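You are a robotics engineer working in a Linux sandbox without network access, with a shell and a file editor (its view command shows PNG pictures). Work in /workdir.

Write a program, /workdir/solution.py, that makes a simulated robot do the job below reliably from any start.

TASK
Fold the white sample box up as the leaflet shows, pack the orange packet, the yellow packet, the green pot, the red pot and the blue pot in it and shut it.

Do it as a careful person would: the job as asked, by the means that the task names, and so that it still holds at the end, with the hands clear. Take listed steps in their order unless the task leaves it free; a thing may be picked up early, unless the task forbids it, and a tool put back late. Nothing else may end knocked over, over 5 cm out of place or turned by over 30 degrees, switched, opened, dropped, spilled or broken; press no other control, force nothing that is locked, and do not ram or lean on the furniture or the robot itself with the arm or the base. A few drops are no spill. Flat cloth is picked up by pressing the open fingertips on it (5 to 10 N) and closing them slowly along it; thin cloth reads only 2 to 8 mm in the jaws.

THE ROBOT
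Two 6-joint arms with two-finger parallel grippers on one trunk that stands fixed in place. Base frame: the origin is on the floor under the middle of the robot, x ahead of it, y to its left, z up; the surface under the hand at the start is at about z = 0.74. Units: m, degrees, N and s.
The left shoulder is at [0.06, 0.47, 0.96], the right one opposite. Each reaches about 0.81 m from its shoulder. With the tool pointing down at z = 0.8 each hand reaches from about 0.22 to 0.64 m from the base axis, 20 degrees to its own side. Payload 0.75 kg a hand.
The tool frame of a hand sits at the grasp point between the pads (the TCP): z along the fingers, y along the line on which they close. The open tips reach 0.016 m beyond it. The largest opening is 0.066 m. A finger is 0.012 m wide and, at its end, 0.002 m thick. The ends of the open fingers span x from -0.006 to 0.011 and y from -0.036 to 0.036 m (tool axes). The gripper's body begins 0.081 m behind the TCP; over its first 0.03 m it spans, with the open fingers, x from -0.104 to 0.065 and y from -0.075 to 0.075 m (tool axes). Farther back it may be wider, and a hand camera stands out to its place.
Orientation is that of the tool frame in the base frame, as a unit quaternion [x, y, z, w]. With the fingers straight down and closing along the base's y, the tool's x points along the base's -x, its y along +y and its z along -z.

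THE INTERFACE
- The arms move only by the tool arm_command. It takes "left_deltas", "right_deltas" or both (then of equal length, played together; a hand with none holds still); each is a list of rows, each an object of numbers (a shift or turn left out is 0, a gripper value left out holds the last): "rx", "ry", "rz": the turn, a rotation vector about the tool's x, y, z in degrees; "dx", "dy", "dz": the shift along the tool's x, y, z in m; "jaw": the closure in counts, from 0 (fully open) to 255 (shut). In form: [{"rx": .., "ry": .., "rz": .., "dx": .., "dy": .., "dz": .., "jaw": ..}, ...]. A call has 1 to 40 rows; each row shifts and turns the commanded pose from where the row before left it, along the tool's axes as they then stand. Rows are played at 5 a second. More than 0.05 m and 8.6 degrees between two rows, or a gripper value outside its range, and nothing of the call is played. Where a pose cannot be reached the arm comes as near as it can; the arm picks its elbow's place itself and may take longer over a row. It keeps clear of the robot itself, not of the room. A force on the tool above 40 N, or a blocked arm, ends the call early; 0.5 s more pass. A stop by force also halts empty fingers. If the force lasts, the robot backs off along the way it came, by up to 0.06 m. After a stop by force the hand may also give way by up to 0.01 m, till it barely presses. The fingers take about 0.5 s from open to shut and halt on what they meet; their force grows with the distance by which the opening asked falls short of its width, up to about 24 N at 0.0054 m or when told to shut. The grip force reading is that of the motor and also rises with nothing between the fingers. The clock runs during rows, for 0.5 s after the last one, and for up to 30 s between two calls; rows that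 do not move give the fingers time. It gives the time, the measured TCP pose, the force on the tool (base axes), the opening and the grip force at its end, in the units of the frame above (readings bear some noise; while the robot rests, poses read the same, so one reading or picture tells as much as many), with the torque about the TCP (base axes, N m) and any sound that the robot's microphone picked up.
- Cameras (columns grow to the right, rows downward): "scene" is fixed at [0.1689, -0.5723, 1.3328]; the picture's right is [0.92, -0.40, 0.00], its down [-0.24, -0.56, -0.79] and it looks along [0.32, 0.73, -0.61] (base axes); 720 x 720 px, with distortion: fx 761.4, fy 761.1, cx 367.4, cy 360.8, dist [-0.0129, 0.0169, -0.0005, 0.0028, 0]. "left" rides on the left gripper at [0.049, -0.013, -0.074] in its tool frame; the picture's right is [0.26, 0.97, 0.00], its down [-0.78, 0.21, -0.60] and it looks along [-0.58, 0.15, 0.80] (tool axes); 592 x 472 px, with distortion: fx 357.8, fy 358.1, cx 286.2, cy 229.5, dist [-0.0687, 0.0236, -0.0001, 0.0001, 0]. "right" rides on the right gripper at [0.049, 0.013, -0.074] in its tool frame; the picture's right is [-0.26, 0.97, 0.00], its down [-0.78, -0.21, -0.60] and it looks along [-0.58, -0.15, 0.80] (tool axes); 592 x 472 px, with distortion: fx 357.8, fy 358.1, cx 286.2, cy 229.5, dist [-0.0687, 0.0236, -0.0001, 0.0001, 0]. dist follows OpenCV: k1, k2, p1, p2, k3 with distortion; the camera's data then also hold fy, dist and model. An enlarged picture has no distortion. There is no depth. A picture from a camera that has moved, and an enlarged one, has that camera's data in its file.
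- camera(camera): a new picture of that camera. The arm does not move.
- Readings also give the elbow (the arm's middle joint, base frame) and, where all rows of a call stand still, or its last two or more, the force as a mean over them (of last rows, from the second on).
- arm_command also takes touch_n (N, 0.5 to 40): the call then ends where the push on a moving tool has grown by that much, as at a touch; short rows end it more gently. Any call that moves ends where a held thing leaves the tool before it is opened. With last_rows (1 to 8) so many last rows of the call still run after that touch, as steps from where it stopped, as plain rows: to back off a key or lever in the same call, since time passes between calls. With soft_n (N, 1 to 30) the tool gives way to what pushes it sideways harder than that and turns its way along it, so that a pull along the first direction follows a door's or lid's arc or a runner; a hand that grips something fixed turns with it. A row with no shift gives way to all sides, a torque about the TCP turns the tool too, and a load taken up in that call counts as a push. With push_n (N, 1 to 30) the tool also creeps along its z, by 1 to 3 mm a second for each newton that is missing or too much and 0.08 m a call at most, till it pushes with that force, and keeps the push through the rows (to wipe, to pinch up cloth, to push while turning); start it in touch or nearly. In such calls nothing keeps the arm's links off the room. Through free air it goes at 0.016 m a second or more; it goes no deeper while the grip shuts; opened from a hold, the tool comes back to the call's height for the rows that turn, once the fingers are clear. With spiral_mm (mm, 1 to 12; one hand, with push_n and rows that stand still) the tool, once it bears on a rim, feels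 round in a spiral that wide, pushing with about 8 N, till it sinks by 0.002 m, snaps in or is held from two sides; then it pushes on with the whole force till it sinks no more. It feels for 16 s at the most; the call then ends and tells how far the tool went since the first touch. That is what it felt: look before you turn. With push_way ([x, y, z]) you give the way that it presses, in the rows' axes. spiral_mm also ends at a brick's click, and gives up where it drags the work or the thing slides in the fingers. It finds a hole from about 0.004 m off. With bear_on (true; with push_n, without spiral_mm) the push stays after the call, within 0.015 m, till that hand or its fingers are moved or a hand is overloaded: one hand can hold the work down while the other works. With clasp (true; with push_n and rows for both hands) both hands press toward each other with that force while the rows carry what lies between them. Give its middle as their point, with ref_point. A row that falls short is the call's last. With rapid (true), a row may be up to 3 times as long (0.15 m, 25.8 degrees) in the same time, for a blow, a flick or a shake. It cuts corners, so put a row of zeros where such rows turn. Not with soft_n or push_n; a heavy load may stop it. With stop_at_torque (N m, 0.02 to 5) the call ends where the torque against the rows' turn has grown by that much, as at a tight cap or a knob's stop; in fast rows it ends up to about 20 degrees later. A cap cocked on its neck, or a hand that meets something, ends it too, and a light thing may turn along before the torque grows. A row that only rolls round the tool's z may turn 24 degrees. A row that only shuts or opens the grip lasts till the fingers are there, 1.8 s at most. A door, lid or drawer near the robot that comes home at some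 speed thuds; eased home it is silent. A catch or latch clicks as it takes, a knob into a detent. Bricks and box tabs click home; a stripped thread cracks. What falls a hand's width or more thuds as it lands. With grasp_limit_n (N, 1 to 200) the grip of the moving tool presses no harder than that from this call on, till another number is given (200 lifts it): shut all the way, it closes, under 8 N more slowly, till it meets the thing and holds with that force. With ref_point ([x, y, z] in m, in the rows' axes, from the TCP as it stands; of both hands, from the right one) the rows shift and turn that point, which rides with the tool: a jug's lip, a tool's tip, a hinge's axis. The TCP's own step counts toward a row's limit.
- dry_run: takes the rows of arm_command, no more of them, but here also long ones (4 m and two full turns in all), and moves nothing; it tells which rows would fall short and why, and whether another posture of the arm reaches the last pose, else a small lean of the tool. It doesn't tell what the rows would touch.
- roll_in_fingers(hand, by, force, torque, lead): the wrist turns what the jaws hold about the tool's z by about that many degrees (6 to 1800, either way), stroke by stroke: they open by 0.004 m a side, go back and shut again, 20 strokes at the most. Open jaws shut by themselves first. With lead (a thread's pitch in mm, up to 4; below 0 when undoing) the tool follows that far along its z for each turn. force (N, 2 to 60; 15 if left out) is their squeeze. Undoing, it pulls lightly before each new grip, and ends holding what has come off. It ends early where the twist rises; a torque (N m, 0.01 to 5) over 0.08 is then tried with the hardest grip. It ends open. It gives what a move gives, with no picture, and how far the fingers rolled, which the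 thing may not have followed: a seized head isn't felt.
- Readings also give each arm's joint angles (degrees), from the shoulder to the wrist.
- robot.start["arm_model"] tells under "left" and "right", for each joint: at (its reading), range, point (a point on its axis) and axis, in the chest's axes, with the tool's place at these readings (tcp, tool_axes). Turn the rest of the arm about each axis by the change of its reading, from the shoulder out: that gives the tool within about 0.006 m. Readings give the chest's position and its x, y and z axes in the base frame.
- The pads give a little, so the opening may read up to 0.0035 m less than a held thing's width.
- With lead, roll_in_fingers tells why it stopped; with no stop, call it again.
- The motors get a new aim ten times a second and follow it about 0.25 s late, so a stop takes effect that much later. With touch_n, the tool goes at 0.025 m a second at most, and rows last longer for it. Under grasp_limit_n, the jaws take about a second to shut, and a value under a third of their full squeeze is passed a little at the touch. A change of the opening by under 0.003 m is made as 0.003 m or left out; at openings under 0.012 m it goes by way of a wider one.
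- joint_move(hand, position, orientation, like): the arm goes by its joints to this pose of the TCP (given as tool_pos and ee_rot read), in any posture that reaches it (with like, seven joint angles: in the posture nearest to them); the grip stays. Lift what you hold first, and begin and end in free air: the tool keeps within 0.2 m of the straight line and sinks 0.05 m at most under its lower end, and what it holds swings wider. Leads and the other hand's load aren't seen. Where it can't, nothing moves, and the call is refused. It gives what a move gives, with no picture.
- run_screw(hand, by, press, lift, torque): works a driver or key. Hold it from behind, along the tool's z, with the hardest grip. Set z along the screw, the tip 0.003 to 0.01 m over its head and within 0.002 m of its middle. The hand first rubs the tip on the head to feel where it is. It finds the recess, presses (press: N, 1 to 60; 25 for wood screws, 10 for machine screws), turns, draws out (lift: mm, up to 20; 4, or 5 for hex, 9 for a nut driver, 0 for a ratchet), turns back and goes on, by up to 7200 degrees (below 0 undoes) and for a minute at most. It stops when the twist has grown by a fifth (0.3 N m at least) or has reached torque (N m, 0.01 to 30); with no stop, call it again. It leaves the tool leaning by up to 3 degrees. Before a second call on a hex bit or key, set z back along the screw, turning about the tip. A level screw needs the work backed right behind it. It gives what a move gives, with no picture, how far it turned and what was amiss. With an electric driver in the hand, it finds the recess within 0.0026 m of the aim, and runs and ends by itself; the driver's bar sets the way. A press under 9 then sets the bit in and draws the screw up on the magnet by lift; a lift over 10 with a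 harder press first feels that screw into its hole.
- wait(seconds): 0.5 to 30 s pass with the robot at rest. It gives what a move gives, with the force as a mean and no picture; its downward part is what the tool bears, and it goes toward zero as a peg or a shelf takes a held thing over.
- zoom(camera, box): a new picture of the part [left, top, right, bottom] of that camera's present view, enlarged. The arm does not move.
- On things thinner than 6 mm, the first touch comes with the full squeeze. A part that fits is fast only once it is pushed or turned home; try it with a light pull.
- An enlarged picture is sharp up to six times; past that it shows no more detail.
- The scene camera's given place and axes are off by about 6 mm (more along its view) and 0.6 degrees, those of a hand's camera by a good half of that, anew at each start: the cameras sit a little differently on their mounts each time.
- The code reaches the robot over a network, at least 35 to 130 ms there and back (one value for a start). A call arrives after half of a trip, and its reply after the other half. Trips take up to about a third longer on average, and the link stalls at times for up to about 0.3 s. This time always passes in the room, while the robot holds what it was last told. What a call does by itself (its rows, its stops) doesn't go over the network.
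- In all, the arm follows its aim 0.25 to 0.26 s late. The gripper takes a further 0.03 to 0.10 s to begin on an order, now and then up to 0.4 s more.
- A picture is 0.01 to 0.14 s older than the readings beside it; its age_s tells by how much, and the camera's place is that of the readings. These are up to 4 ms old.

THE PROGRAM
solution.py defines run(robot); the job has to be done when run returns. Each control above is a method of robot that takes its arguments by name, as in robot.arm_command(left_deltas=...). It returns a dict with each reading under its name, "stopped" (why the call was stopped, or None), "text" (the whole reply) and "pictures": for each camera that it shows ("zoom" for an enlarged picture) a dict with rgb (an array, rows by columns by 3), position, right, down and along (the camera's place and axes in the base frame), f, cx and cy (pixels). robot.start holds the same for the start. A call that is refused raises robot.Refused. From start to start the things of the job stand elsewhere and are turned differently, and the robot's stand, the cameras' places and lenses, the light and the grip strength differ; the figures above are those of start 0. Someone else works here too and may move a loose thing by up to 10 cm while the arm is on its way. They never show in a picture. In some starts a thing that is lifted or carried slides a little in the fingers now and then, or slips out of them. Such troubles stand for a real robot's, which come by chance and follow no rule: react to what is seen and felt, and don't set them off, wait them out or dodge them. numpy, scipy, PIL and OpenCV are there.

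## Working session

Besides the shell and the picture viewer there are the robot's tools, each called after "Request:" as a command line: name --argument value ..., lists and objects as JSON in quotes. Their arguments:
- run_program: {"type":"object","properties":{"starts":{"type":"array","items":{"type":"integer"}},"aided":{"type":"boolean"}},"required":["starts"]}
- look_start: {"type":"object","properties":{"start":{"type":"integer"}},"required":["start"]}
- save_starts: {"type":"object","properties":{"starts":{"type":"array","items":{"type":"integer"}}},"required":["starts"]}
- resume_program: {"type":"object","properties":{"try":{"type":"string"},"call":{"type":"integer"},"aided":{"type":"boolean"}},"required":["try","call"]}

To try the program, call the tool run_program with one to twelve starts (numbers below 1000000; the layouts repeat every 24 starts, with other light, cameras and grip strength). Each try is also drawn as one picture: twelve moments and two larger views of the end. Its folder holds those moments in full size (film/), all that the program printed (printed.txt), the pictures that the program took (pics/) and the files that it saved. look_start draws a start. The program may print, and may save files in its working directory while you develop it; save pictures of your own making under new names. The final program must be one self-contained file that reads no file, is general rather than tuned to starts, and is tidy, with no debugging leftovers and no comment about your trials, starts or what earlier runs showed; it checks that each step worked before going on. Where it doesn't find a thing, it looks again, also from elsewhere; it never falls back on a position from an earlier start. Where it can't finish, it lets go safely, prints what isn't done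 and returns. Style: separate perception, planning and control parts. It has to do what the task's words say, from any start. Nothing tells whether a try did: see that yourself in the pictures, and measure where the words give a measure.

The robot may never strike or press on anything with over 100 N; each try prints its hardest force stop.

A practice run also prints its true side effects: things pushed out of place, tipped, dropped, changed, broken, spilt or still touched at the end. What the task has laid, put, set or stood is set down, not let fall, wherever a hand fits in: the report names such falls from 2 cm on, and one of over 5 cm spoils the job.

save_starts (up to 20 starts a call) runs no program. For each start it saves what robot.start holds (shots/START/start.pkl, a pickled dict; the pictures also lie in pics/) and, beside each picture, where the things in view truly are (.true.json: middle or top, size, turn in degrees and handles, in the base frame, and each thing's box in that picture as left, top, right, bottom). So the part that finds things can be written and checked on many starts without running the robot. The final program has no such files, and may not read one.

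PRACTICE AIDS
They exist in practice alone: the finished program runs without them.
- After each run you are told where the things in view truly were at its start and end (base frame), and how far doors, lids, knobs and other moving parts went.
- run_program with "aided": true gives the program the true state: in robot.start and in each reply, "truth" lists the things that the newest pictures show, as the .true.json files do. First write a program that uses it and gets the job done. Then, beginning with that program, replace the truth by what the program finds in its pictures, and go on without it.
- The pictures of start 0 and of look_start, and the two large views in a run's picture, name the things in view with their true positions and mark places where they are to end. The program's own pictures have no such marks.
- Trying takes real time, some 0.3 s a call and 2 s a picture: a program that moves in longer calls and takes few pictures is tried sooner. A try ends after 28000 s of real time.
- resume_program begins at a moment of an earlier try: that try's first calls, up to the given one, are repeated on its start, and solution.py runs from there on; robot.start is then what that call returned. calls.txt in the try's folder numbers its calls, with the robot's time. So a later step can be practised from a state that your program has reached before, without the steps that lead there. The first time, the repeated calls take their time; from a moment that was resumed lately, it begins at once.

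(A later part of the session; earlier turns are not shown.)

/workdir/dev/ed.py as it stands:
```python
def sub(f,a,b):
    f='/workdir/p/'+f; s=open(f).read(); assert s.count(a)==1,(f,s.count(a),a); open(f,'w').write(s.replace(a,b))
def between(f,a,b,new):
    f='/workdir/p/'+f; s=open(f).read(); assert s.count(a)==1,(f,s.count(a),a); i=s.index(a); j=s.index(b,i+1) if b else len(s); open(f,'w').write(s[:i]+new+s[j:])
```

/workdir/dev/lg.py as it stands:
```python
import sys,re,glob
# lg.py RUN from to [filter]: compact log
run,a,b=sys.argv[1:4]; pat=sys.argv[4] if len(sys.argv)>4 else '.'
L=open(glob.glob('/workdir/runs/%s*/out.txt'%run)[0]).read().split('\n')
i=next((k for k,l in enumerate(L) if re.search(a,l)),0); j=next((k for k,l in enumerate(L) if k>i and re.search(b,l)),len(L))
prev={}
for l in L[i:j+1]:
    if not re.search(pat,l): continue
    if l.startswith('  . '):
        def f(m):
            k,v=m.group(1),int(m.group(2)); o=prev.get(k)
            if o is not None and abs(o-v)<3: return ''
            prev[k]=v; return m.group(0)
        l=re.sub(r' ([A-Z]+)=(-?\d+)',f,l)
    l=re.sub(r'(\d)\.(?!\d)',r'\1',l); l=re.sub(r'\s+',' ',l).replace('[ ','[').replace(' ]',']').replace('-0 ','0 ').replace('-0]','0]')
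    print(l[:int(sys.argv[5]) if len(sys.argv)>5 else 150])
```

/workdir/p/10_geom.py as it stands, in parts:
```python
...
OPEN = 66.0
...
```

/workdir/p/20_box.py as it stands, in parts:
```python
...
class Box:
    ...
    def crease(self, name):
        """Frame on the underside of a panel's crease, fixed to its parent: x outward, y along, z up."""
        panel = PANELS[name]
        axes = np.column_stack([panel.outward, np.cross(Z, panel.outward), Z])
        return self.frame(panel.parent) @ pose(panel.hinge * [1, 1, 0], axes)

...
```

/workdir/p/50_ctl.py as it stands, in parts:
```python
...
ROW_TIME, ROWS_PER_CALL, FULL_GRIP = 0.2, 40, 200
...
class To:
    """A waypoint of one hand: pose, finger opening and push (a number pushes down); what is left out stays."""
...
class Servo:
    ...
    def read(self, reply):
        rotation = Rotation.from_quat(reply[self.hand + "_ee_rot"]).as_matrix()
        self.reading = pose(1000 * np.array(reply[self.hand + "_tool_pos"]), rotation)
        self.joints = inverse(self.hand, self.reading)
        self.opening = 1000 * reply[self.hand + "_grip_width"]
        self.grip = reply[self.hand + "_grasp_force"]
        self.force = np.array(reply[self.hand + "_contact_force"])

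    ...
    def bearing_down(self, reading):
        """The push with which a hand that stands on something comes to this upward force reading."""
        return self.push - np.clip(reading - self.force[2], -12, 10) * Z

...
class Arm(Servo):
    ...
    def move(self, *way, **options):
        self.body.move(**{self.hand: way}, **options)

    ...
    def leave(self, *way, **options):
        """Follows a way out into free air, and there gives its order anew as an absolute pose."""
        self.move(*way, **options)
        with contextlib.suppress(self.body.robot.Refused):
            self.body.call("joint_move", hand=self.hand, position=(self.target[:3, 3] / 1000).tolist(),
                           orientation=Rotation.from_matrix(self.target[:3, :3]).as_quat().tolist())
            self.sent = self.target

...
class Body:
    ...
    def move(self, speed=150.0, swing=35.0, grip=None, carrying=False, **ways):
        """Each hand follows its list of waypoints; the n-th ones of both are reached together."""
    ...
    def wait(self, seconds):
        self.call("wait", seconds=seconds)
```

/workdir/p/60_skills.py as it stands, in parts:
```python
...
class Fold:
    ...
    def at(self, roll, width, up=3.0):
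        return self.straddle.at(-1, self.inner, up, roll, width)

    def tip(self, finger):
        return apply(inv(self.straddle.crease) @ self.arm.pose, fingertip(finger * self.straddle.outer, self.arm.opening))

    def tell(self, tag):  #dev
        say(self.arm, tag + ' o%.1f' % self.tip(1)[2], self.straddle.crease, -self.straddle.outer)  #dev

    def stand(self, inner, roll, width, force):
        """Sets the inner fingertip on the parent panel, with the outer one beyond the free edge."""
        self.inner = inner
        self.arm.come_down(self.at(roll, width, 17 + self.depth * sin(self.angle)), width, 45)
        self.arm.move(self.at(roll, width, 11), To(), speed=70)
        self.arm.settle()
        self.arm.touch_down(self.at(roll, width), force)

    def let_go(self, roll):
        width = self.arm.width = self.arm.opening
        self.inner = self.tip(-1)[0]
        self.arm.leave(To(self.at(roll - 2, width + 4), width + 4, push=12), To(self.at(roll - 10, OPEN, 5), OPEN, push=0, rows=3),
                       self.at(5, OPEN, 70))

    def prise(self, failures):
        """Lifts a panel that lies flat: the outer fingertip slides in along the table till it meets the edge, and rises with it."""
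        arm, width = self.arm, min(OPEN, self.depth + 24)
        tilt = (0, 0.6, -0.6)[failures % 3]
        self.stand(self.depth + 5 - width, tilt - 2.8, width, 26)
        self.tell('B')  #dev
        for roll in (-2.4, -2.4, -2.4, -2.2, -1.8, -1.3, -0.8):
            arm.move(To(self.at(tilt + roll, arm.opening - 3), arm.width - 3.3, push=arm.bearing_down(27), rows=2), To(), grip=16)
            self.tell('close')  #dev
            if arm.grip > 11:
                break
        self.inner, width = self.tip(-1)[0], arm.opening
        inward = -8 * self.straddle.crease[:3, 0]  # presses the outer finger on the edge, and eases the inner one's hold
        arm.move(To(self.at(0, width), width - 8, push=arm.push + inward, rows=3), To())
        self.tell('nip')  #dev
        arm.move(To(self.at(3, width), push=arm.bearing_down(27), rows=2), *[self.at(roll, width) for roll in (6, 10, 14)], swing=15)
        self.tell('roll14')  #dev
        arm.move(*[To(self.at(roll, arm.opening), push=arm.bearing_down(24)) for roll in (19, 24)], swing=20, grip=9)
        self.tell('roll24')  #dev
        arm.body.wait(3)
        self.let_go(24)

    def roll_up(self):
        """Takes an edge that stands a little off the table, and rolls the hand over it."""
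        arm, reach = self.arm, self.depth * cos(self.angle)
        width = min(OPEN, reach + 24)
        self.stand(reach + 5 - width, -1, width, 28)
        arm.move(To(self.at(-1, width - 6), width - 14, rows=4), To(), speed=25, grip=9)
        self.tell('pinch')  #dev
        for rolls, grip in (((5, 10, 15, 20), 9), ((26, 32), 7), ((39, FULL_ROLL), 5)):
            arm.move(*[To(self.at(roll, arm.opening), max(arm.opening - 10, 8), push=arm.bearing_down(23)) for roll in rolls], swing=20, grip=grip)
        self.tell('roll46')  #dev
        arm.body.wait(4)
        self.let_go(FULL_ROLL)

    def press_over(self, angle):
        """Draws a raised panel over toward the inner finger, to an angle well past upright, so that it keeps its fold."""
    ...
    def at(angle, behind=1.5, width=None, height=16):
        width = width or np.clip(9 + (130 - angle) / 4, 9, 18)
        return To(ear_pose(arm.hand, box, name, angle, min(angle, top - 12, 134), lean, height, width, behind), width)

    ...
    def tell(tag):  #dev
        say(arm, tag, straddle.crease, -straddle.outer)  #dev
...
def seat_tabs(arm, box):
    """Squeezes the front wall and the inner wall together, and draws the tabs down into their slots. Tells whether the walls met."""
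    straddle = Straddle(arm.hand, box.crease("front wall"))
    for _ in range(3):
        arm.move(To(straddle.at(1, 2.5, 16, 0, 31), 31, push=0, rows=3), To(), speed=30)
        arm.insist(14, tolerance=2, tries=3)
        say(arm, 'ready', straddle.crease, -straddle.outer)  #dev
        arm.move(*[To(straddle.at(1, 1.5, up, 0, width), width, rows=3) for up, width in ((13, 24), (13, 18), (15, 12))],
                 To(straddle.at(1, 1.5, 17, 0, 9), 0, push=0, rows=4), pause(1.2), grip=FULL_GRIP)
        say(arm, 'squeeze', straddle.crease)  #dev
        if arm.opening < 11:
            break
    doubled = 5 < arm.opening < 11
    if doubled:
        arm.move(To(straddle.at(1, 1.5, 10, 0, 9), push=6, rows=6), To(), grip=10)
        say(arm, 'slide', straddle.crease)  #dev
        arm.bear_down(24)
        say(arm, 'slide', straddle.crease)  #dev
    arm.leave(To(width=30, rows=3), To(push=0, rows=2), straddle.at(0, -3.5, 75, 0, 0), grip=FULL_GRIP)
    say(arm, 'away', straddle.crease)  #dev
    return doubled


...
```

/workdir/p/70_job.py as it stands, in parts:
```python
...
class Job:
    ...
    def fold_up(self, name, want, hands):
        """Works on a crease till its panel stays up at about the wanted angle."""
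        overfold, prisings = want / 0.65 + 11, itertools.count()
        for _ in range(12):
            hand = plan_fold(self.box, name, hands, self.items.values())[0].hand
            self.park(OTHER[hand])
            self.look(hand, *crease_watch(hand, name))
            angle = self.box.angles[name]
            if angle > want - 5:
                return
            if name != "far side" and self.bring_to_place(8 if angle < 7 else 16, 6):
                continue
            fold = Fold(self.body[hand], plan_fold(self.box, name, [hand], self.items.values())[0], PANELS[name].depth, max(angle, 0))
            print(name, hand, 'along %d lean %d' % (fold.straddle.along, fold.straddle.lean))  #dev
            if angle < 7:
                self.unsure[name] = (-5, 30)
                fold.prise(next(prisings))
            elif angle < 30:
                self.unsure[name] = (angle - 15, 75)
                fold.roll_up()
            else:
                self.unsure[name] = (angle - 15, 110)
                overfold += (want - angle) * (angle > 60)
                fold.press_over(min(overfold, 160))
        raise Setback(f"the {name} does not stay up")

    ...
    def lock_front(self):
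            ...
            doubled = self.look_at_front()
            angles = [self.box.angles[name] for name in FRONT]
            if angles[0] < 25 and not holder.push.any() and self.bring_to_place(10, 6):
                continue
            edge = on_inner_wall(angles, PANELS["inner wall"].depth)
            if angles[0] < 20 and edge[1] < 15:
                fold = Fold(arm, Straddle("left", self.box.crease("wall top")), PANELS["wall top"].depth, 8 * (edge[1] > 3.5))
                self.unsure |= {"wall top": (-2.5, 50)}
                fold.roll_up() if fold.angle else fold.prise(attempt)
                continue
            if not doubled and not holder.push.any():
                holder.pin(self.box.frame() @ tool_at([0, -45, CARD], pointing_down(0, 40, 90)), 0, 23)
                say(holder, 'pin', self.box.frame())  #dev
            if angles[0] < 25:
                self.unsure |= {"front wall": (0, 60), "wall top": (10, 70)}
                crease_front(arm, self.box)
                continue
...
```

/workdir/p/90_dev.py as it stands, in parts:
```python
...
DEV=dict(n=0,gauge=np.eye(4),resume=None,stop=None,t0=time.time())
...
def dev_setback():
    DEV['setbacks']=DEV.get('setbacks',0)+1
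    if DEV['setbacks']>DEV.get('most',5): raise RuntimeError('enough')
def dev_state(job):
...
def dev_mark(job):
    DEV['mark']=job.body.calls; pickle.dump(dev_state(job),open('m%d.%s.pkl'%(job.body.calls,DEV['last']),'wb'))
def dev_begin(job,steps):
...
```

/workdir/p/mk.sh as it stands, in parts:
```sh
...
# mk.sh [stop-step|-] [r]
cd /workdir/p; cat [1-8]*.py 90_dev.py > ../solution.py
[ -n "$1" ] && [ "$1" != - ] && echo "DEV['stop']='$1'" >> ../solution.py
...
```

```bash
cd /workdir; python3 - <<'E'
exec(open('/workdir/dev/ed.py').read())
between('60_skills.py','    def prise(self, failures):','    def roll_up','''    def prise(self, failures, top=24):
        """Lifts a panel that lies flat: the outer fingertip slides in along the table till it meets the edge, and rises with it.

        Where the edge has slipped before, the hand tilts otherwise and leans harder on the outer finger.
        """
        arm, width = self.arm, min(OPEN, self.depth + 24)
        tilt, inward = (0, 0.6, -0.6)[failures % 3], (1, 4, 7, 5)[failures % 4] * -self.straddle.crease[:3, 0]
        self.stand(self.depth + 5 - width, tilt - 2.8, width, 26)
        self.tell('B')  #dev
        for roll in (-2.4, -2.4, -2.4, -2.2, -1.8, -1.3, -0.8):
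            arm.move(To(self.at(tilt + roll, arm.opening - 3), arm.width - 3.3, push=arm.bearing_down(27), rows=2), To(), grip=16)
            self.tell('close')  #dev
            if arm.grip > 11:
                break
        self.inner, width = self.tip(-1)[0], arm.opening
        arm.move(To(self.at(0, width), width - 8, push=arm.push + inward / 2, rows=3), To())
        self.tell('nip')  #dev
        arm.move(To(self.at(3, width), push=arm.bearing_down(27) + inward / 2, rows=2), *[self.at(roll, width) for roll in (6, 10, 14)], swing=15)
        self.tell('roll14')  #dev
        self.inner = self.tip(-1)[0]
        arm.move(*[To(self.at(roll, arm.opening), min(arm.width, width - roll / 3), push=arm.bearing_down(24) * Z) for roll in (19, top)],
                 swing=20, grip=9)
        self.tell('roll24')  #dev
        arm.body.wait(3)
        self.let_go(top)

''')
sub('70_job.py','fold.prise(attempt)','fold.prise(attempt, 31)')
sub('70_job.py','''        overfold, prisings = want / 0.65 + 11, itertools.count()
''','''        prisings, overfold = itertools.count(), None
        most = 146 if name.endswith("side") else 160  # any farther, a side would bend its ears back
''')
sub('70_job.py','''                overfold += (want - angle) * (angle > 60)
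                fold.press_over(min(overfold, 160))''','''                overfold = overfold + want - angle if overfold and angle > 55 else want / 0.65 + 11
                fold.press_over(min(overfold, most))''')
sub('90_dev.py','''    if DEV['setbacks']>DEV.get('most',5): raise RuntimeError('enough')''','''    if DEV['setbacks']>DEV.get('most',5) or DEV['mark']>1350: raise RuntimeError('enough')''')
sub('90_dev.py','''    DEV['mark']=job.body.calls; pickle''','''    if job.body.calls>1500: raise RuntimeError('too long')
    DEV['mark']=job.body.calls; pickle''')
E
python3 dev/lg.py 085_start12 'SETBACK 760' 'zzz' 'LOOK|SETB|pinch|bend|squeeze|down' 160 | sed -E 's/ (EFF|ENF|SN|SF|ENB|EFB)=[0-9]+//g' | grep -v 'WT=-\?[0-2](' | awk 'NR>0' | grep -n "" | sed -n '1,400p' > /tmp/l12; grep -c "" /tmp/l12; grep -v "LOOK" /tmp/l12 | cut -c1-150 | head -40
```

```text
129
1:SETBACK 760 the front wall does not lock
17:SETBACK 1044 the front wall does not lock
36:SETBACK 1313 the front wall does not lock
53: . pinch o1.5 l tip [-7.6 0.6 2.9] miss [0 -1 0] F [-1 -2 31] w59.4 g9 IW=8 @375,88,2,0
55: . pinch l tip [70.8 0.3 36] miss [-3 0 2] F [1 -4 0] w2.1 g23 IW=34 WT=4 FW=12 @374,87,1,0
56: . bend l tip [25.6 -0.1 50] miss [-2 0 -3] F [7 5 5] w2.1 g23 tab[13.5 64.8]IW=94 WT=11 FW=28 @374,86,1,0
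59: . pinch l tip [67.3 1.5 38.2] miss [1 -1 0] F [-1 -1 -3] w0.0 g18 IW=51 FW=33 @374,86,1,0
60:SETBACK 1544 the fingers missed the inner wall
64: . squeeze l tip [-2.1 3.5 13.3] miss [-1 -3 4] F [-2 -2 -8] w8.4 g23 tab[-6.4 3.2]FW=91 IW=122 WT=58 BW=2 @371,87,4,1 tilt2
65: . down l tip [-1 72.2 51.1] miss [1 6 1] F [7 -8 30] w8.7 g0 tab[-23 49.4]IW=92 WT=30 FW=56 @371,86,1,1
72: . squeeze l tip [-5.5 5.4 11.3] miss [3 -5 6] F [-5 -3 -13] w8.4 g20 tab[-6.4 3.1]FW=91 WT=59 @370,84,3,0 tilt1
73: . down l tip [-1.3 72.2 51.5] miss [2 6 0] F [5 -9 28] w9.3 g0 tab[-21.8 50]IW=89 WT=33 @370,84,1,0
79: . squeeze l tip [-6.2 3.6 13.7] miss [3 -4 3] F [-8 -5 -10] w8.4 g19 tab[-6.4 3.1]FW=90 WT=59 @370,81,4,0 tilt2
80: . down l tip [-1.6 72.9 52.8] miss [2 5 -1] F [5 -8 29] w9.3 g0 tab[-21.3 51.7]IW=87 WT=34 @370,81,1,0
86:SETBACK 1760 stopped in row 4 (right hand): the force on the tool passed its limit at 40 N (the readings are from after the stop); the commanded po
93: . squeeze l tip [-5.2 4.5 12.4] miss [2 -4 5] F [-4 -2 -9] w8.4 g17 tab[-6.4 3.1]FW=90 WT=59 @371,75,4,-1 tilt2
94: . down l tip [-0.2 74.8 53] miss [0 3 -1] F [5 -7 27] w9.9 g0 tab[-20.9 52]IW=87 WT=34 @370,75,1,0
100: . squeeze l tip [-5.9 4.8 13.1] miss [3 -5 4] F [-8 -4 -11] w8.4 g16 tab[-6.4 3.1]FW=90 WT=59 @369,72,3,-1 tilt1
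101: . down l tip [-0.3 74.2 52] miss [0 4 0] F [4 -6 26] w9.3 g0 tab[-20.9 51.1]IW=88 WT=34 @369,72,1,-1
107: . squeeze l tip [-5 5.3 14.5] miss [2 -5 3] F [-3 -1 -8] w8.7 g11 tab[-6.4 3]FW=90 WT=59 @368,71,5,-1 tilt3
108: . down l tip [-1 72.3 51.5] miss [1 5 0] F [6 -10 29] w9.0 g0 tab[-22.2 49.9]IW=88 WT=34 @367,70,1,-1
114: . squeeze l tip [-5.5 3.8 14.2] miss [3 -4 3] F [-5 -3 -10] w8.4 g15 tab[-6.4 3.1]IW=120 FW=90 WT=59 @366,67,2,-1 tilt1
115: . down l tip [0.1 72.1 51.2] miss [0 6 1] F [8 -10 30] w8.7 g0 tab[-22.5 49.9]IW=88 WT=34 FW=55 @366,67,1,-1
122: . squeeze l tip [-7.1 2.2 15.1] miss [4 -2 2] F [-10 -5 -9] w8.4 g22 tab[-6.3 3.1]FW=90 WT=59 @365,63,3,-1 tilt1
123: . down l tip [-0.5 73.6 51.4] miss [1 4 1] F [5 -8 30] w8.7 g0 tab[-21.8 50.1]IW=88 WT=34 @365,63,1,-1
129:SETBACK 2116 stopped in row 14 (right hand): the force on the tool passed its limit at 43 N (the readings are from after the stop); the commanded 
```

```bash
cd /workdir; python3 dev/lg.py 085_start12 'SETBACK 1313' 'SETBACK 1760' . 150 | sed -E 's/ (EFF|ENF|SN|SF|ENB|EFB)=[0-9]+//g' | grep -n -E "roll24|roll46|LOOK.*WT|bend|push|press|-[0-9]+,[0-9]+ |ready|squeeze|slide|away" | sed -n '7,34p' | cut -c1-140; echo; for s in 1 3 13 14 16 17; do echo $s; grep -E "\. (bend|slide|down) |click" runs/085_start$s/out.txt | sed -E 's/ +/ /g; s/ (EFF|ENF|SN|SF|ENB|EFB)=[0-9]+//g; s/l tip.*F \[/F [/' | cut -c1-90 | head -6; done
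```

```text
38:LOOK 129 l m1406 349 0.94 [384 79 0] err [0.1 1.2 0.2] *WT=1(0)
51: . roll24 o23.3 l tip [-10.1 -0.5 3.7] miss [6 1 0] F [13 5 27] w52.2 g8 IW=18 WT=13 @376,80,2,0
52:LOOK 133 l m1446 353 0.94 [384 79 0] err [-0.3 1.1 0.1] *WT=2(0) IW=-0(4)
66: . roll24 o21.3 l tip [-7.2 0.4 3.9] miss [7 0 0] F [13 4 31] w46.8 g5 IW=23 @376,77,2,0
67:LOOK 137 l m1484 348 0.93 [383 76 0] err [-0.3 1.3 0.1] *WT=6(0) IW=-0(8)
69:LOOK 138 l m1486 232 0.96 [384 76 0] err [0.1 1 0.2] WT=6(0) IW=-0(8)
70:LOOK 139 l m1497 234 0.96 [382 89 0] err [0.1 1.8 0.1] WT=6(0) IW=-0(8) *SF=65(65)
71:LOOK 140 l m1499 350 0.90 [382 89 0] err [0.1 1.2 0.1] WT=5(0) IW=-0(8)
73: . roll46 o40.9 l tip [-8.4 1 4.3] miss [1 -1 0] F [5 5 24] w51.9 g4 IW=56 WT=11 @375,88,2,0
74:LOOK 141 l m1520 347 0.90 [382 89 0] err [0 1.4 0.1] *WT=25(1) IW=-0(31)
77: . bend l tip [25.6 -0.1 50] miss [-2 0 -3] F [7 5 5] w2.1 g23 tab[13.5 64.8]IW=94 WT=11 FW=28 @374,86,1,0
78:LOOK 142 l m1536 426 0.74 [381 87 0] err [-0.9 0 0.2] *FW=25(33) *WT=57(-) IW=1(51)(75)
79:LOOK 143 l m1536 654 0.69 [381 87 0] err [-0.5 0.2 0.1] *FW=24(33) *WT=58(-) IW=2(51)(75)
82:LOOK 144 l m1549 328 0.73 [380 85 1] err [-1.4 1.5 0.3] ?FW=44(32) ?WT=46(1) IW=2(51)
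83:LOOK 145 l m1549 345 0.83 [380 85 1] err [-1.4 0.8 0.2] *FW=31(32) *WT=49(1) IW=1(51)
84:LOOK 146 l m1549 669 0.84 [381 85 0] err [-0.4 1.2 0.2] *FW=32(32) *WT=45(1) IW=1(51)
86: . push l tip [-3.3 0.5 72.4] miss [-2 -1 0] F [4 3 3] w52.2 g0 tab[-16.4 80.3]WT=6 IW=75 FW=63 @373,84,1,0
87: . press l tip [-24 0.3 64.2] miss [8 0 -11] F [-1 2 21] w54.6 g8 tab[-38.9 66.3]WT=7 IW=82 FW=79 @373,84,1,0
88: . press l tip [-21.4 0.4 63.9] miss [6 0 -8] F [-2 1 8] w52.8 g3 tab[-36.2 66.3]WT=7 FW=76 @373,84,1,0
89: . -14,55 l tip [-15.6 -1.1 62.3] miss [2 1 -8] F [1 1 10] w40.2 g6 tab[-36.1 65.4]WT=6 IW=86 @373,84,1,0
90: . -21,55 l tip [-21 -2.1 62.1] miss [0 2 -7] F [-1 -6 3] w43.5 g2 tab[-45.2 64.6]WT=6 IW=80 FW=85 @373,84,1,0
91: . -30,55 l tip [-31.6 5.7 60.4] miss [1 -5 -5] F [3 2 1] w46.5 g0 tab[-51.1 60.5]WT=6 FW=91 @373,83,1,0
92: . -32,50 l tip [-34.5 1.5 58.3] miss [2 -1 -8] F [3 3 3] w44.4 g0 tab[-51.4 56.5]WT=6 IW=83 @373,83,1,0
93: . -32,42 l tip [-32 0.8 51.4] miss [0 -1 -9] F [0 -2 4] w39.0 g0 tab[-48.9 44.9]WT=8 IW=96 @373,82,1,0
94: . -31,32 l tip [-35.3 1.6 41] miss [4 -2 -9] F [-1 0 15] w35.7 g5 tab[-45.4 32.1]WT=12 IW=106 @373,82,1,0
95: . -31,21 l tip [-35.5 0.2 31.8] miss [5 0 -11] F [3 3 13] w34.2 g4 tab[-39.9 23.4]IW=116 WT=15 @373,82,1,0
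96: . ready l tip [-28.8 0.7 11.5] miss [0 -1 5] F [-5 -4 0] w32.4 g2 tab[-28.8 13.4]IW=128 WT=20 @373,84,1,0
97: . squeeze l tip [-2.1 3.5 13.3] miss [-1 -3 4] F [-2 -2 -8] w8.4 g23 tab[-6.4 3.2]FW=91 IW=122 WT=58 BW=2 @371,87,4,1 tilt2

1
 . bend F [6. 4. 3.] w2.1 g20 IW=12 WT=90 FW=28 @381,9,1,2
 . slide F [-2. -2. 7.] w8.8 g12 tab[-6.4 1.4]FW=90 IW=106 WT=75 @380,9,1,2
 TEXT 501 ['heard: click, click']
 . slide F [-3. -1. 16.] w8.8 g12 tab[-6.3 0.8]FW=90 IW=100 WT=80 @380,9,1,2
3
 . bend F [2. 1. 4.] w2.2 g21 IW=12 WT=94 FW=24 @379,86,1,0
 . slide F [-1. 2. 3.] w8.6 g10 tab[-6.4 1.7]FW=90 IW=108 WT=72 @376,84,1,1
 . slide F [-2. -1. 13.] w8.6 g11 tab[-6.4 0.8]FW=90 IW=100 WT=80 @376,84,1,1
 TEXT 673 ['heard: click, click']
13
 . bend F [4. 4. 5.] w2.1 g26 IW=11 WT=94 FW=26 @379,82,1,1
 . slide F [1. 3. 9.] w8.6 g11 tab[-6.4 1.5]IW=106 FW=90 WT=74 @378,80,1,1
 TEXT 571 ['heard: click, click']
 . slide F [-4. -2. 13.] w9.1 g10 tab[-6.3 0.7]FW=90 IW=100 WT=81 @378,80,1,1
14
 . bend F [5. 2. 4.] w2.0 g20 IW=12 WT=88 FW=29 @383,10,1,0
 . slide F [-1. -0. 7.] w8.5 g22 tab[-6.4 1.7]IW=108 FW=90 WT=72 @384,7,1,0
 . slide F [-5. -2. 18.] w8.5 g22 tab[-6.3 1.6]IW=107 FW=90 WT=73 @384,7,1,0
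 TEXT 627 ['heard: click, click']
 . slide F [ 2. 1. 15.] w8.8 g12 tab[-6.3 0.8]IW=100 FW=90 WT=80 @384,8,1,0
 . slide F [-1. -2. 14.] w9.0 g10 tab[-6.4 0.8]FW=90 IW=100 WT=80 @383,9,1,0
16
 . bend F [7. 6. 5.] w2.0 g21 IW=11 WT=93 FW=28 @378,11,1,1
 . slide F [1. 2. 7.] w8.7 g11 tab[-6.4 1.4]IW=106 FW=90 WT=75 @376,10,1,2
 TEXT 568 ['heard: click, click']
 . slide F [-4. -2. 16.] w8.8 g11 tab[-6.3 0.7]IW=100 FW=90 WT=81 @376,10,1,2
17
 . bend F [3. 3. 3.] w2.3 g20 IW=12 WT=93 FW=24 @380,48,1,0
 . slide F [2. 2. 8.] w8.7 g11 tab[-6.3 1.5]IW=107 FW=90 WT=74 @379,48,1,0
 TEXT 573 ['heard: click, click']
 . slide F [-1. -2. 16.] w9.0 g12 tab[-6.4 0.8]IW=100 FW=90 WT=81 @379,48,1,0
```

```bash
cd /workdir; python3 - <<'E'
exec(open('/workdir/dev/ed.py').read())
sub('60_skills.py','''    def prise(self, failures, top=24):
        """Lifts a panel that lies flat: the outer fingertip slides in along the table till it meets the edge, and rises with it.

        Where the edge has slipped before, the hand tilts otherwise and leans harder on the outer finger.
        """
        arm, width = self.arm, min(OPEN, self.depth + 24)
        tilt, inward = (0, 0.6, -0.6)[failures % 3], (1, 4, 7, 5)[failures % 4] * -self.straddle.crease[:3, 0]
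''','''    def prise(self, tilt, shove, top=24):
        """Lifts a panel that lies flat: the outer fingertip slides in along the table till it meets the edge, and rises with it.

        The tilt sets that fingertip higher; the shove presses it harder on the edge, but may slide the box.
        """
        arm, width, inward = self.arm, min(OPEN, self.depth + 24), -shove * self.straddle.crease[:3, 0]
''')
sub('70_job.py','fold.prise(attempt, 31)','fold.prise((0, 0.6, -0.6)[attempt % 3], 0, 31)')
sub('70_job.py','prisings, overfold = itertools.count(), None','prisings, overfold = zip(itertools.cycle((0, 0.6, -0.6)), itertools.cycle((1, 4, 7, 5))), None')
sub('70_job.py','fold.prise(next(prisings))','fold.prise(*next(prisings))')
sub('60_skills.py','arm.leave(To(width=30, rows=3), To(push=0, rows=2), straddle.at(0, -3.5, 75, 0, 0), grip=FULL_GRIP)','arm.move(To(push=0, rows=3), To(width=30, rows=3))\n    arm.leave(straddle.at(0, -3.5, 75, 0, 0), grip=FULL_GRIP)')
E
for s in 16 13; do python3 dev/lg.py 085_start$s 'DONE pack' 'SETBACK 1082' . 165 | sed -E 's/tab\[[^]]*\]//; s/ (EFF|ENF|SN|SF|ENB|EFB)=[0-9]+//g' | grep -v TEXT | head -34; done
```

```text
== DONE pack call 949 t 0 real 2212
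LOOK 103 r m950 149 0.88 [350 8 1] err [-0.2 0.1 0.2] WT=90(82)
 . pin l tip [-0.3 75.2 55] miss [0 -1 0] F [2 -4 26] w39.8 g0 WT=83 IW=96 FW=89 @346,11,2,0
 . lift75 r tip [-49.7 -121.1 218.4] miss [0 1 -1] F [-2 -6 -1] w2.1 g20 WT=90 IW=89 FL=45 WN=94 LID=12 @346,12,3,1 tilt1
LOOK 104 r m972 139 0.83 [349 10 1] err [-0.5 0 0.3] *BW=24(24) *FL=65(65)
 . pin l tip [-0.2 74.1 54.4] miss [0 0 0] F [2 -2 22] w39.8 g0 BW=24 @345,12,2,1
 . up r tip [2.3 -66 165.6] miss [-2 2 -2] F [-2 -4 1] w49.8 g0 FL=65 LID=9 WF=90 @345,12,2,1
 . ajar r tip [2.4 -27.3 101.1] miss [-2 0 -5] F [-3 -3 3] w49.8 g0 LID=47 BW=90 @345,13,1,1
 . 65 l tip [1 112.3 75.2] miss [-1 1 -1] F [1 0 -3] w39.9 g0 LID=68 @345,13,1,1
 . 65 r tip [1.1 -29 74.2] miss [-1 -1 0] F [0 0 4] w49.9 g0 @345,13,1,1
 . push l tip [0.1 70.9 73.9] miss [0 1 0] F [-2 4 2] w39.9 g0 FL=89 LID=78 BW=86 @345,9,1,1
 . push r tip [1.8 -31.6 70.9] miss [-2 2 3] F [1 1 2] w49.8 g0 @345,9,1,1
 . 73 l tip [-0.2 75 61.3] miss [0 -2 2] F [0 4 3] w39.9 g0 FL=94 LID=74 BW=91 @345,8,1,1
 . 73 r tip [1.6 -27.7 69.8] miss [-2 -1 -4] F [-5 -12 20] w49.8 g0 @345,8,1,1
 . 81 l tip [1 78.3 57.2] miss [-1 -4 2] F [0 6 2] w39.9 g0 @348,11,1,1
 . 81 r tip [4.5 -24.2 70] miss [-4 -2 -13] F [-8 -16 25] w50.2 g1 @348,11,1,1
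SETBACK 1005 stopped in row 7 (right hand): the force on the tool passed its limit at 40 N (the readings are from after the stop); the commanded pose is now the meas
LOOK 109 l m1013 216 0.94 [353 34 0] err [0.3 2.5 0.1] LID=57(43)
 . pin l tip [-0.7 74.7 54.6] miss [1 -1 0] F [1 -1 19] w39.8 g0 BW=50 @349,37,1,0
 . up r tip [4 -90.4 35.5] miss [-4 4 2] F [-3 -4 1] w50.1 g0 BW=85 LID=42 FL=69 @349,37,2,0
 . ajar r tip [2.7 -30 97.7] miss [-3 2 -2] F [-3 -4 1] w50.1 g0 LID=57 @349,37,2,0
 . 65 l tip [2.2 112.2 76.3] miss [-2 1 -2] F [0 1 -2] w39.8 g0 LID=76 @349,38,1,0
 . 65 r tip [0.9 -29.7 73] miss [-1 0 1] F [-1 0 3] w50.1 g0 @349,38,1,0
 . push l tip [0.1 72 74] miss [0 0 0] F [-2 4 4] w39.8 g0 FL=86 @349,34,1,0
 . push r tip [0.6 -29.8 72.2] miss [-1 0 2] F [0 -2 1] w50.1 g0 @349,34,1,0
 . 73 l tip [2.5 76.9 61.1] miss [-2 -4 2] F [-1 6 3] w39.8 g0 FL=89 BW=91 @348,32,1,0
 . 73 r tip [0.8 -25.9 70.1] miss [-1 -2 -5] F [-6 -11 21] w50.1 g0 @348,32,1,0
 . 81 l tip [3.7 79.7 57] miss [-4 -6 2] F [0 6 3] w39.8 g0 LID=73 @351,34,1,0
 . 81 r tip [3.8 -22.9 70.3] miss [-4 -3 -13] F [-9 -17 27] w50.8 g2 @351,34,1,0
 . home r tip [5.3 -20.9 70.4] miss [-5 -4 -22] F [-3 -8 36] w50.4 g2 @352,37,1,-1
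 . off r tip [0.4 -26.4 115.2] miss [0 1 3] F [0 0 -3] w50.1 g0 LID=59 FL=14 BW=78 @350,34,1,0
LOOK 114 l m1053 191 0.90 [355 32 0] err [0.2 1.8 0.3] FL=65(14)
 . pin l tip [0.5 74.1 54.5] miss [0 0 0] F [1 0 14] w39.8 g0 LID=56 @350,34,1,0
 . up r tip [4.4 -90.1 37.7] miss [-4 4 0] F [-3 -5 2] w49.8 g0 BW=85 @350,35,2,0
== DONE pack call 947 t 0 real 2911
LOOK 105 r m948 165 0.89 [350 89 0] err [-0.5 0.2 0.2] WT=90(82)
 . pin l tip [1.2 74.6 55.6] miss [-1 -1 -1] F [3 -4 23] w40.0 g0 WT=82 IW=97 FW=89 @348,88,2,0
 . lift70 r tip [-48.9 -139.6 214.3] miss [-1 1 -1] F [-3 -7 0] w2.1 g23 WT=92 IW=87 FL=45 WN=93 LID=12 @348,90,3,0 tilt1
LOOK 106 r m971 156 0.86 [349 91 1] err [-0.8 0.6 0.3] *BW=21(22) *FL=69(70)
 . pin l tip [1.7 73.4 55] miss [-2 1 0] F [5 -5 24] w40.3 g0 @347,90,2,0
 . up r tip [3.8 -67 165.4] miss [-4 3 -2] F [-3 -4 0] w50.2 g0 FL=70 LID=9 WF=91 @347,91,2,1
 . ajar r tip [4.8 -28 101.8] miss [-5 0 -6] F [-2 -4 4] w50.2 g0 LID=46 BW=90 @346,92,1,1
 . 65 l tip [-1.9 114 72.7] miss [2 -1 1] F [1 0 -1] w40.6 g0 LID=67 @346,92,1,1
 . 65 r tip [1.8 -30 73.6] miss [-2 0 0] F [0 -2 3] w50.2 g0 @346,92,1,1
 . push l tip [2.3 72.5 73.5] miss [-2 0 1] F [0 3 -4] w40.6 g0 FL=104 LID=63 @347,93,1,1
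 . push r tip [2.4 -29.8 76.3] miss [-2 0 -2] F [-3 -8 12] w50.2 g0 @347,93,1,1
 . 73 l tip [-2.8 70.7 65.4] miss [3 2 -2] F [1 4 0] w40.6 g0 FL=114 LID=80 BW=86 @347,93,1,1
 . 73 r tip [2.3 -29.3 65.8] miss [-2 1 -1] F [0 -4 7] w50.2 g0 @347,93,1,1
 . 81 l tip [-7.5 67.6 60.6] miss [7 6 -1] F [-1 1 2] w40.6 g0 LID=94 FL=86 @340,93,1,1
 . 81 r tip [-2.9 -25.6 53.1] miss [3 -1 4] F [-1 -1 1] w50.2 g0 @340,93,1,1
 . home r tip [-2.5 -26.7 51.8] miss [2 1 -4] F [-3 -3 22] w50.2 g1 @340,93,1,1
 . off r tip [-1 -26.3 114.9] miss [1 1 3] F [0 -1 -3] w50.2 g0 @340,93,1,1
LOOK 111 l m1017 220 0.86 [344 85 1] err [1.2 -6 0.6] *BW=96(-) *LID=85(94)
LOOK 112 l m1017 456 0.83 [344 94 1] err [1.5 0.7 0.2] *BW=87(87) *LID=94(94)
== DONE shut call 1022 t 2072 real 3165
The box is folded, packed and shut.
```

```bash
cd /workdir; for s in 1 3 14 17; do python3 dev/lg.py 085_start$s 'DONE pack' 'zzz' '\. (push|73|81|home) ' 165 | sed -E 's/tab\[[^]]*\]//; s/ (EFF|ENF|SN|SF|ENB|EFB|WT|IW|FW|WN|WF)=[0-9]+//g; s/ w[0-9.]+ g[0-9]+//'; done; python3 dev/lg.py 085_start3 'DONE draw' 'DONE pack' 'carry|SETB|take|set ' 150 | sed -E 's/tab\[[^]]*\]//; s/ [A-Z]+=[0-9]+//g' | grep -B3 -A4 SETB
```

```text
 . push l tip [2.3 72.5 73.5] miss [-2 0 1] F [0 3 -4] FL=104 LID=63 BW=90 @347,93,1,1
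 . push r tip [2.4 -29.8 76.3] miss [-2 0 -2] F [-3 -8 12] @347,93,1,1
 . 73 l tip [-2.8 70.7 65.4] miss [3 2 -2] F [1 4 0] FL=114 LID=80 BW=86 @347,93,1,1
 . 73 r tip [2.3 -29.3 65.8] miss [-2 1 -1] F [0 -4 7] @347,93,1,1
 . 81 l tip [-7.5 67.6 60.6] miss [7 6 -1] F [-1 1 2] LID=94 FL=86 @340,93,1,1
 . 81 r tip [-2.9 -25.6 53.1] miss [3 -1 4] F [-1 -1 1] @340,93,1,1
 . home r tip [-2.5 -26.7 51.8] miss [2 1 -4] F [-3 -3 22] @340,93,1,1
 . push l tip [1.9 70.8 74.3] miss [-2 1 0] F [-1 5 -2] FL=105 LID=62 BW=90 @347,90,1,0
 . push r tip [1.6 -28.9 77.5] miss [-2 -1 -4] F [-2 -5 11] @347,90,1,0
 . 73 l tip [-4.5 66.9 62.2] miss [4 6 1] F [0 0 0] LID=93 FL=87 BW=87 @346,83,1,0
 . 73 r tip [-1.5 -32.9 54.4] miss [1 4 11] F [3 3 3] @346,83,1,0
 . 81 l tip [-4.4 66.2 61.4] miss [4 8 -2] F [0 0 1] @346,84,1,0
 . 81 r tip [-1.3 -26.2 53.4] miss [1 0 4] F [0 -1 1] @346,84,1,0
 . home r tip [-1.4 -25.6 51.2] miss [1 0 -3] F [-2 -5 23] @346,84,1,0
 . push l tip [1.9 73.1 72.2] miss [-2 -1 2] F [1 5 -3] FL=104 LID=63 BW=90 @351,15,1,0
 . push r tip [2.3 -29.3 75.8] miss [-2 0 -2] F [-4 -7 10] @351,15,1,0
 . 73 l tip [-6.1 68.9 64] miss [6 4 -1] F [-1 0 0] LID=92 FL=87 BW=87 @347,10,1,0
 . 73 r tip [-4.8 -32.3 54.6] miss [5 4 10] F [3 2 3] @347,10,1,0
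 . 81 l tip [-6.2 67.2 64.8] miss [6 7 -6] F [1 0 2] @347,11,1,0
 . 81 r tip [-3.1 -25.8 53.1] miss [3 -1 4] F [-3 -3 2] @347,11,1,0
 . home r tip [-2.1 -24 51.6] miss [2 -1 -4] F [-1 -1 26] @347,11,1,0
 . push l tip [1.1 71.8 72.9] miss [-1 0 1] F [-1 6 -3] FL=103 LID=61 BW=90 @349,58,1,1
 . push r tip [2.6 -29.6 78] miss [-3 0 -4] F [-2 -6 11] @349,58,1,1
 . 73 l tip [-4.7 67.4 63.2] miss [5 6 0] F [0 0 0] LID=95 FL=85 @344,51,1,1
 . 73 r tip [-2.1 -32.9 52.5] miss [2 4 13] F [1 0 5] @344,51,1,1
 . 81 l tip [-4.7 66.1 64.1] miss [5 8 -5] F [0 1 2] LID=92 FL=88 @345,54,1,1
 . 81 r tip [-1.1 -26.9 52.6] miss [1 0 4] F [-1 -2 3] @345,54,1,1
 . home r tip [-0.8 -26.2 52.3] miss [1 1 -4] F [-4 -6 26] @345,54,1,1
 . set l tip [-0.4 -0.6 9] miss [1 0 -4] F [0 1 8] w46.8 g6 @347,85,1,0
carry blue pot left offset 330 lean 24 cost 6 [602.77 138.14 740] -> [58 22 3] 0
 . take 48 l tip [4.8 -2.1 9.6] miss [-3 1 -2] F [1 0 0] w47.2 g6 @347,85,1,0
SETBACK 967 stopped in row 6 (left hand): the held thing left the tool; the commanded pose is now the measured one
carry yellow packet right offset 0 lean 24 cost 8 [588.54 -91.48 740] -> [36 -37 3] 0
 . take 36 r tip [3.2 -0.1 5.6] miss [-1 0 2] F [-7 -1 2] w35.3 g6 @347,85,1,0
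 . set r tip [2.2 0.6 5.5] miss [0 -1 -1] F [-3 -8 2] w35.3 g6 @347,85,1,0
carry blue pot left offset 15 lean 0 cost 11 [476.68 154.64 740] -> [58 22 3] 0
```

```bash
cd /workdir/p; wc -l *.py; ls /workdir/runs | tail -12
```

```text
   148 10_geom.py
   121 20_box.py
    31 25_items.py
   238 30_see.py
   103 35_see2.py
   339 40_plan.py
   269 50_ctl.py
   316 60_skills.py
   403 70_job.py
    78 90_dev.py
  2046 total
082_start7
082_start9
083_start10
084_start10
085_start1
085_start10
085_start12
085_start13
085_start14
085_start16
085_start17
085_start3
```

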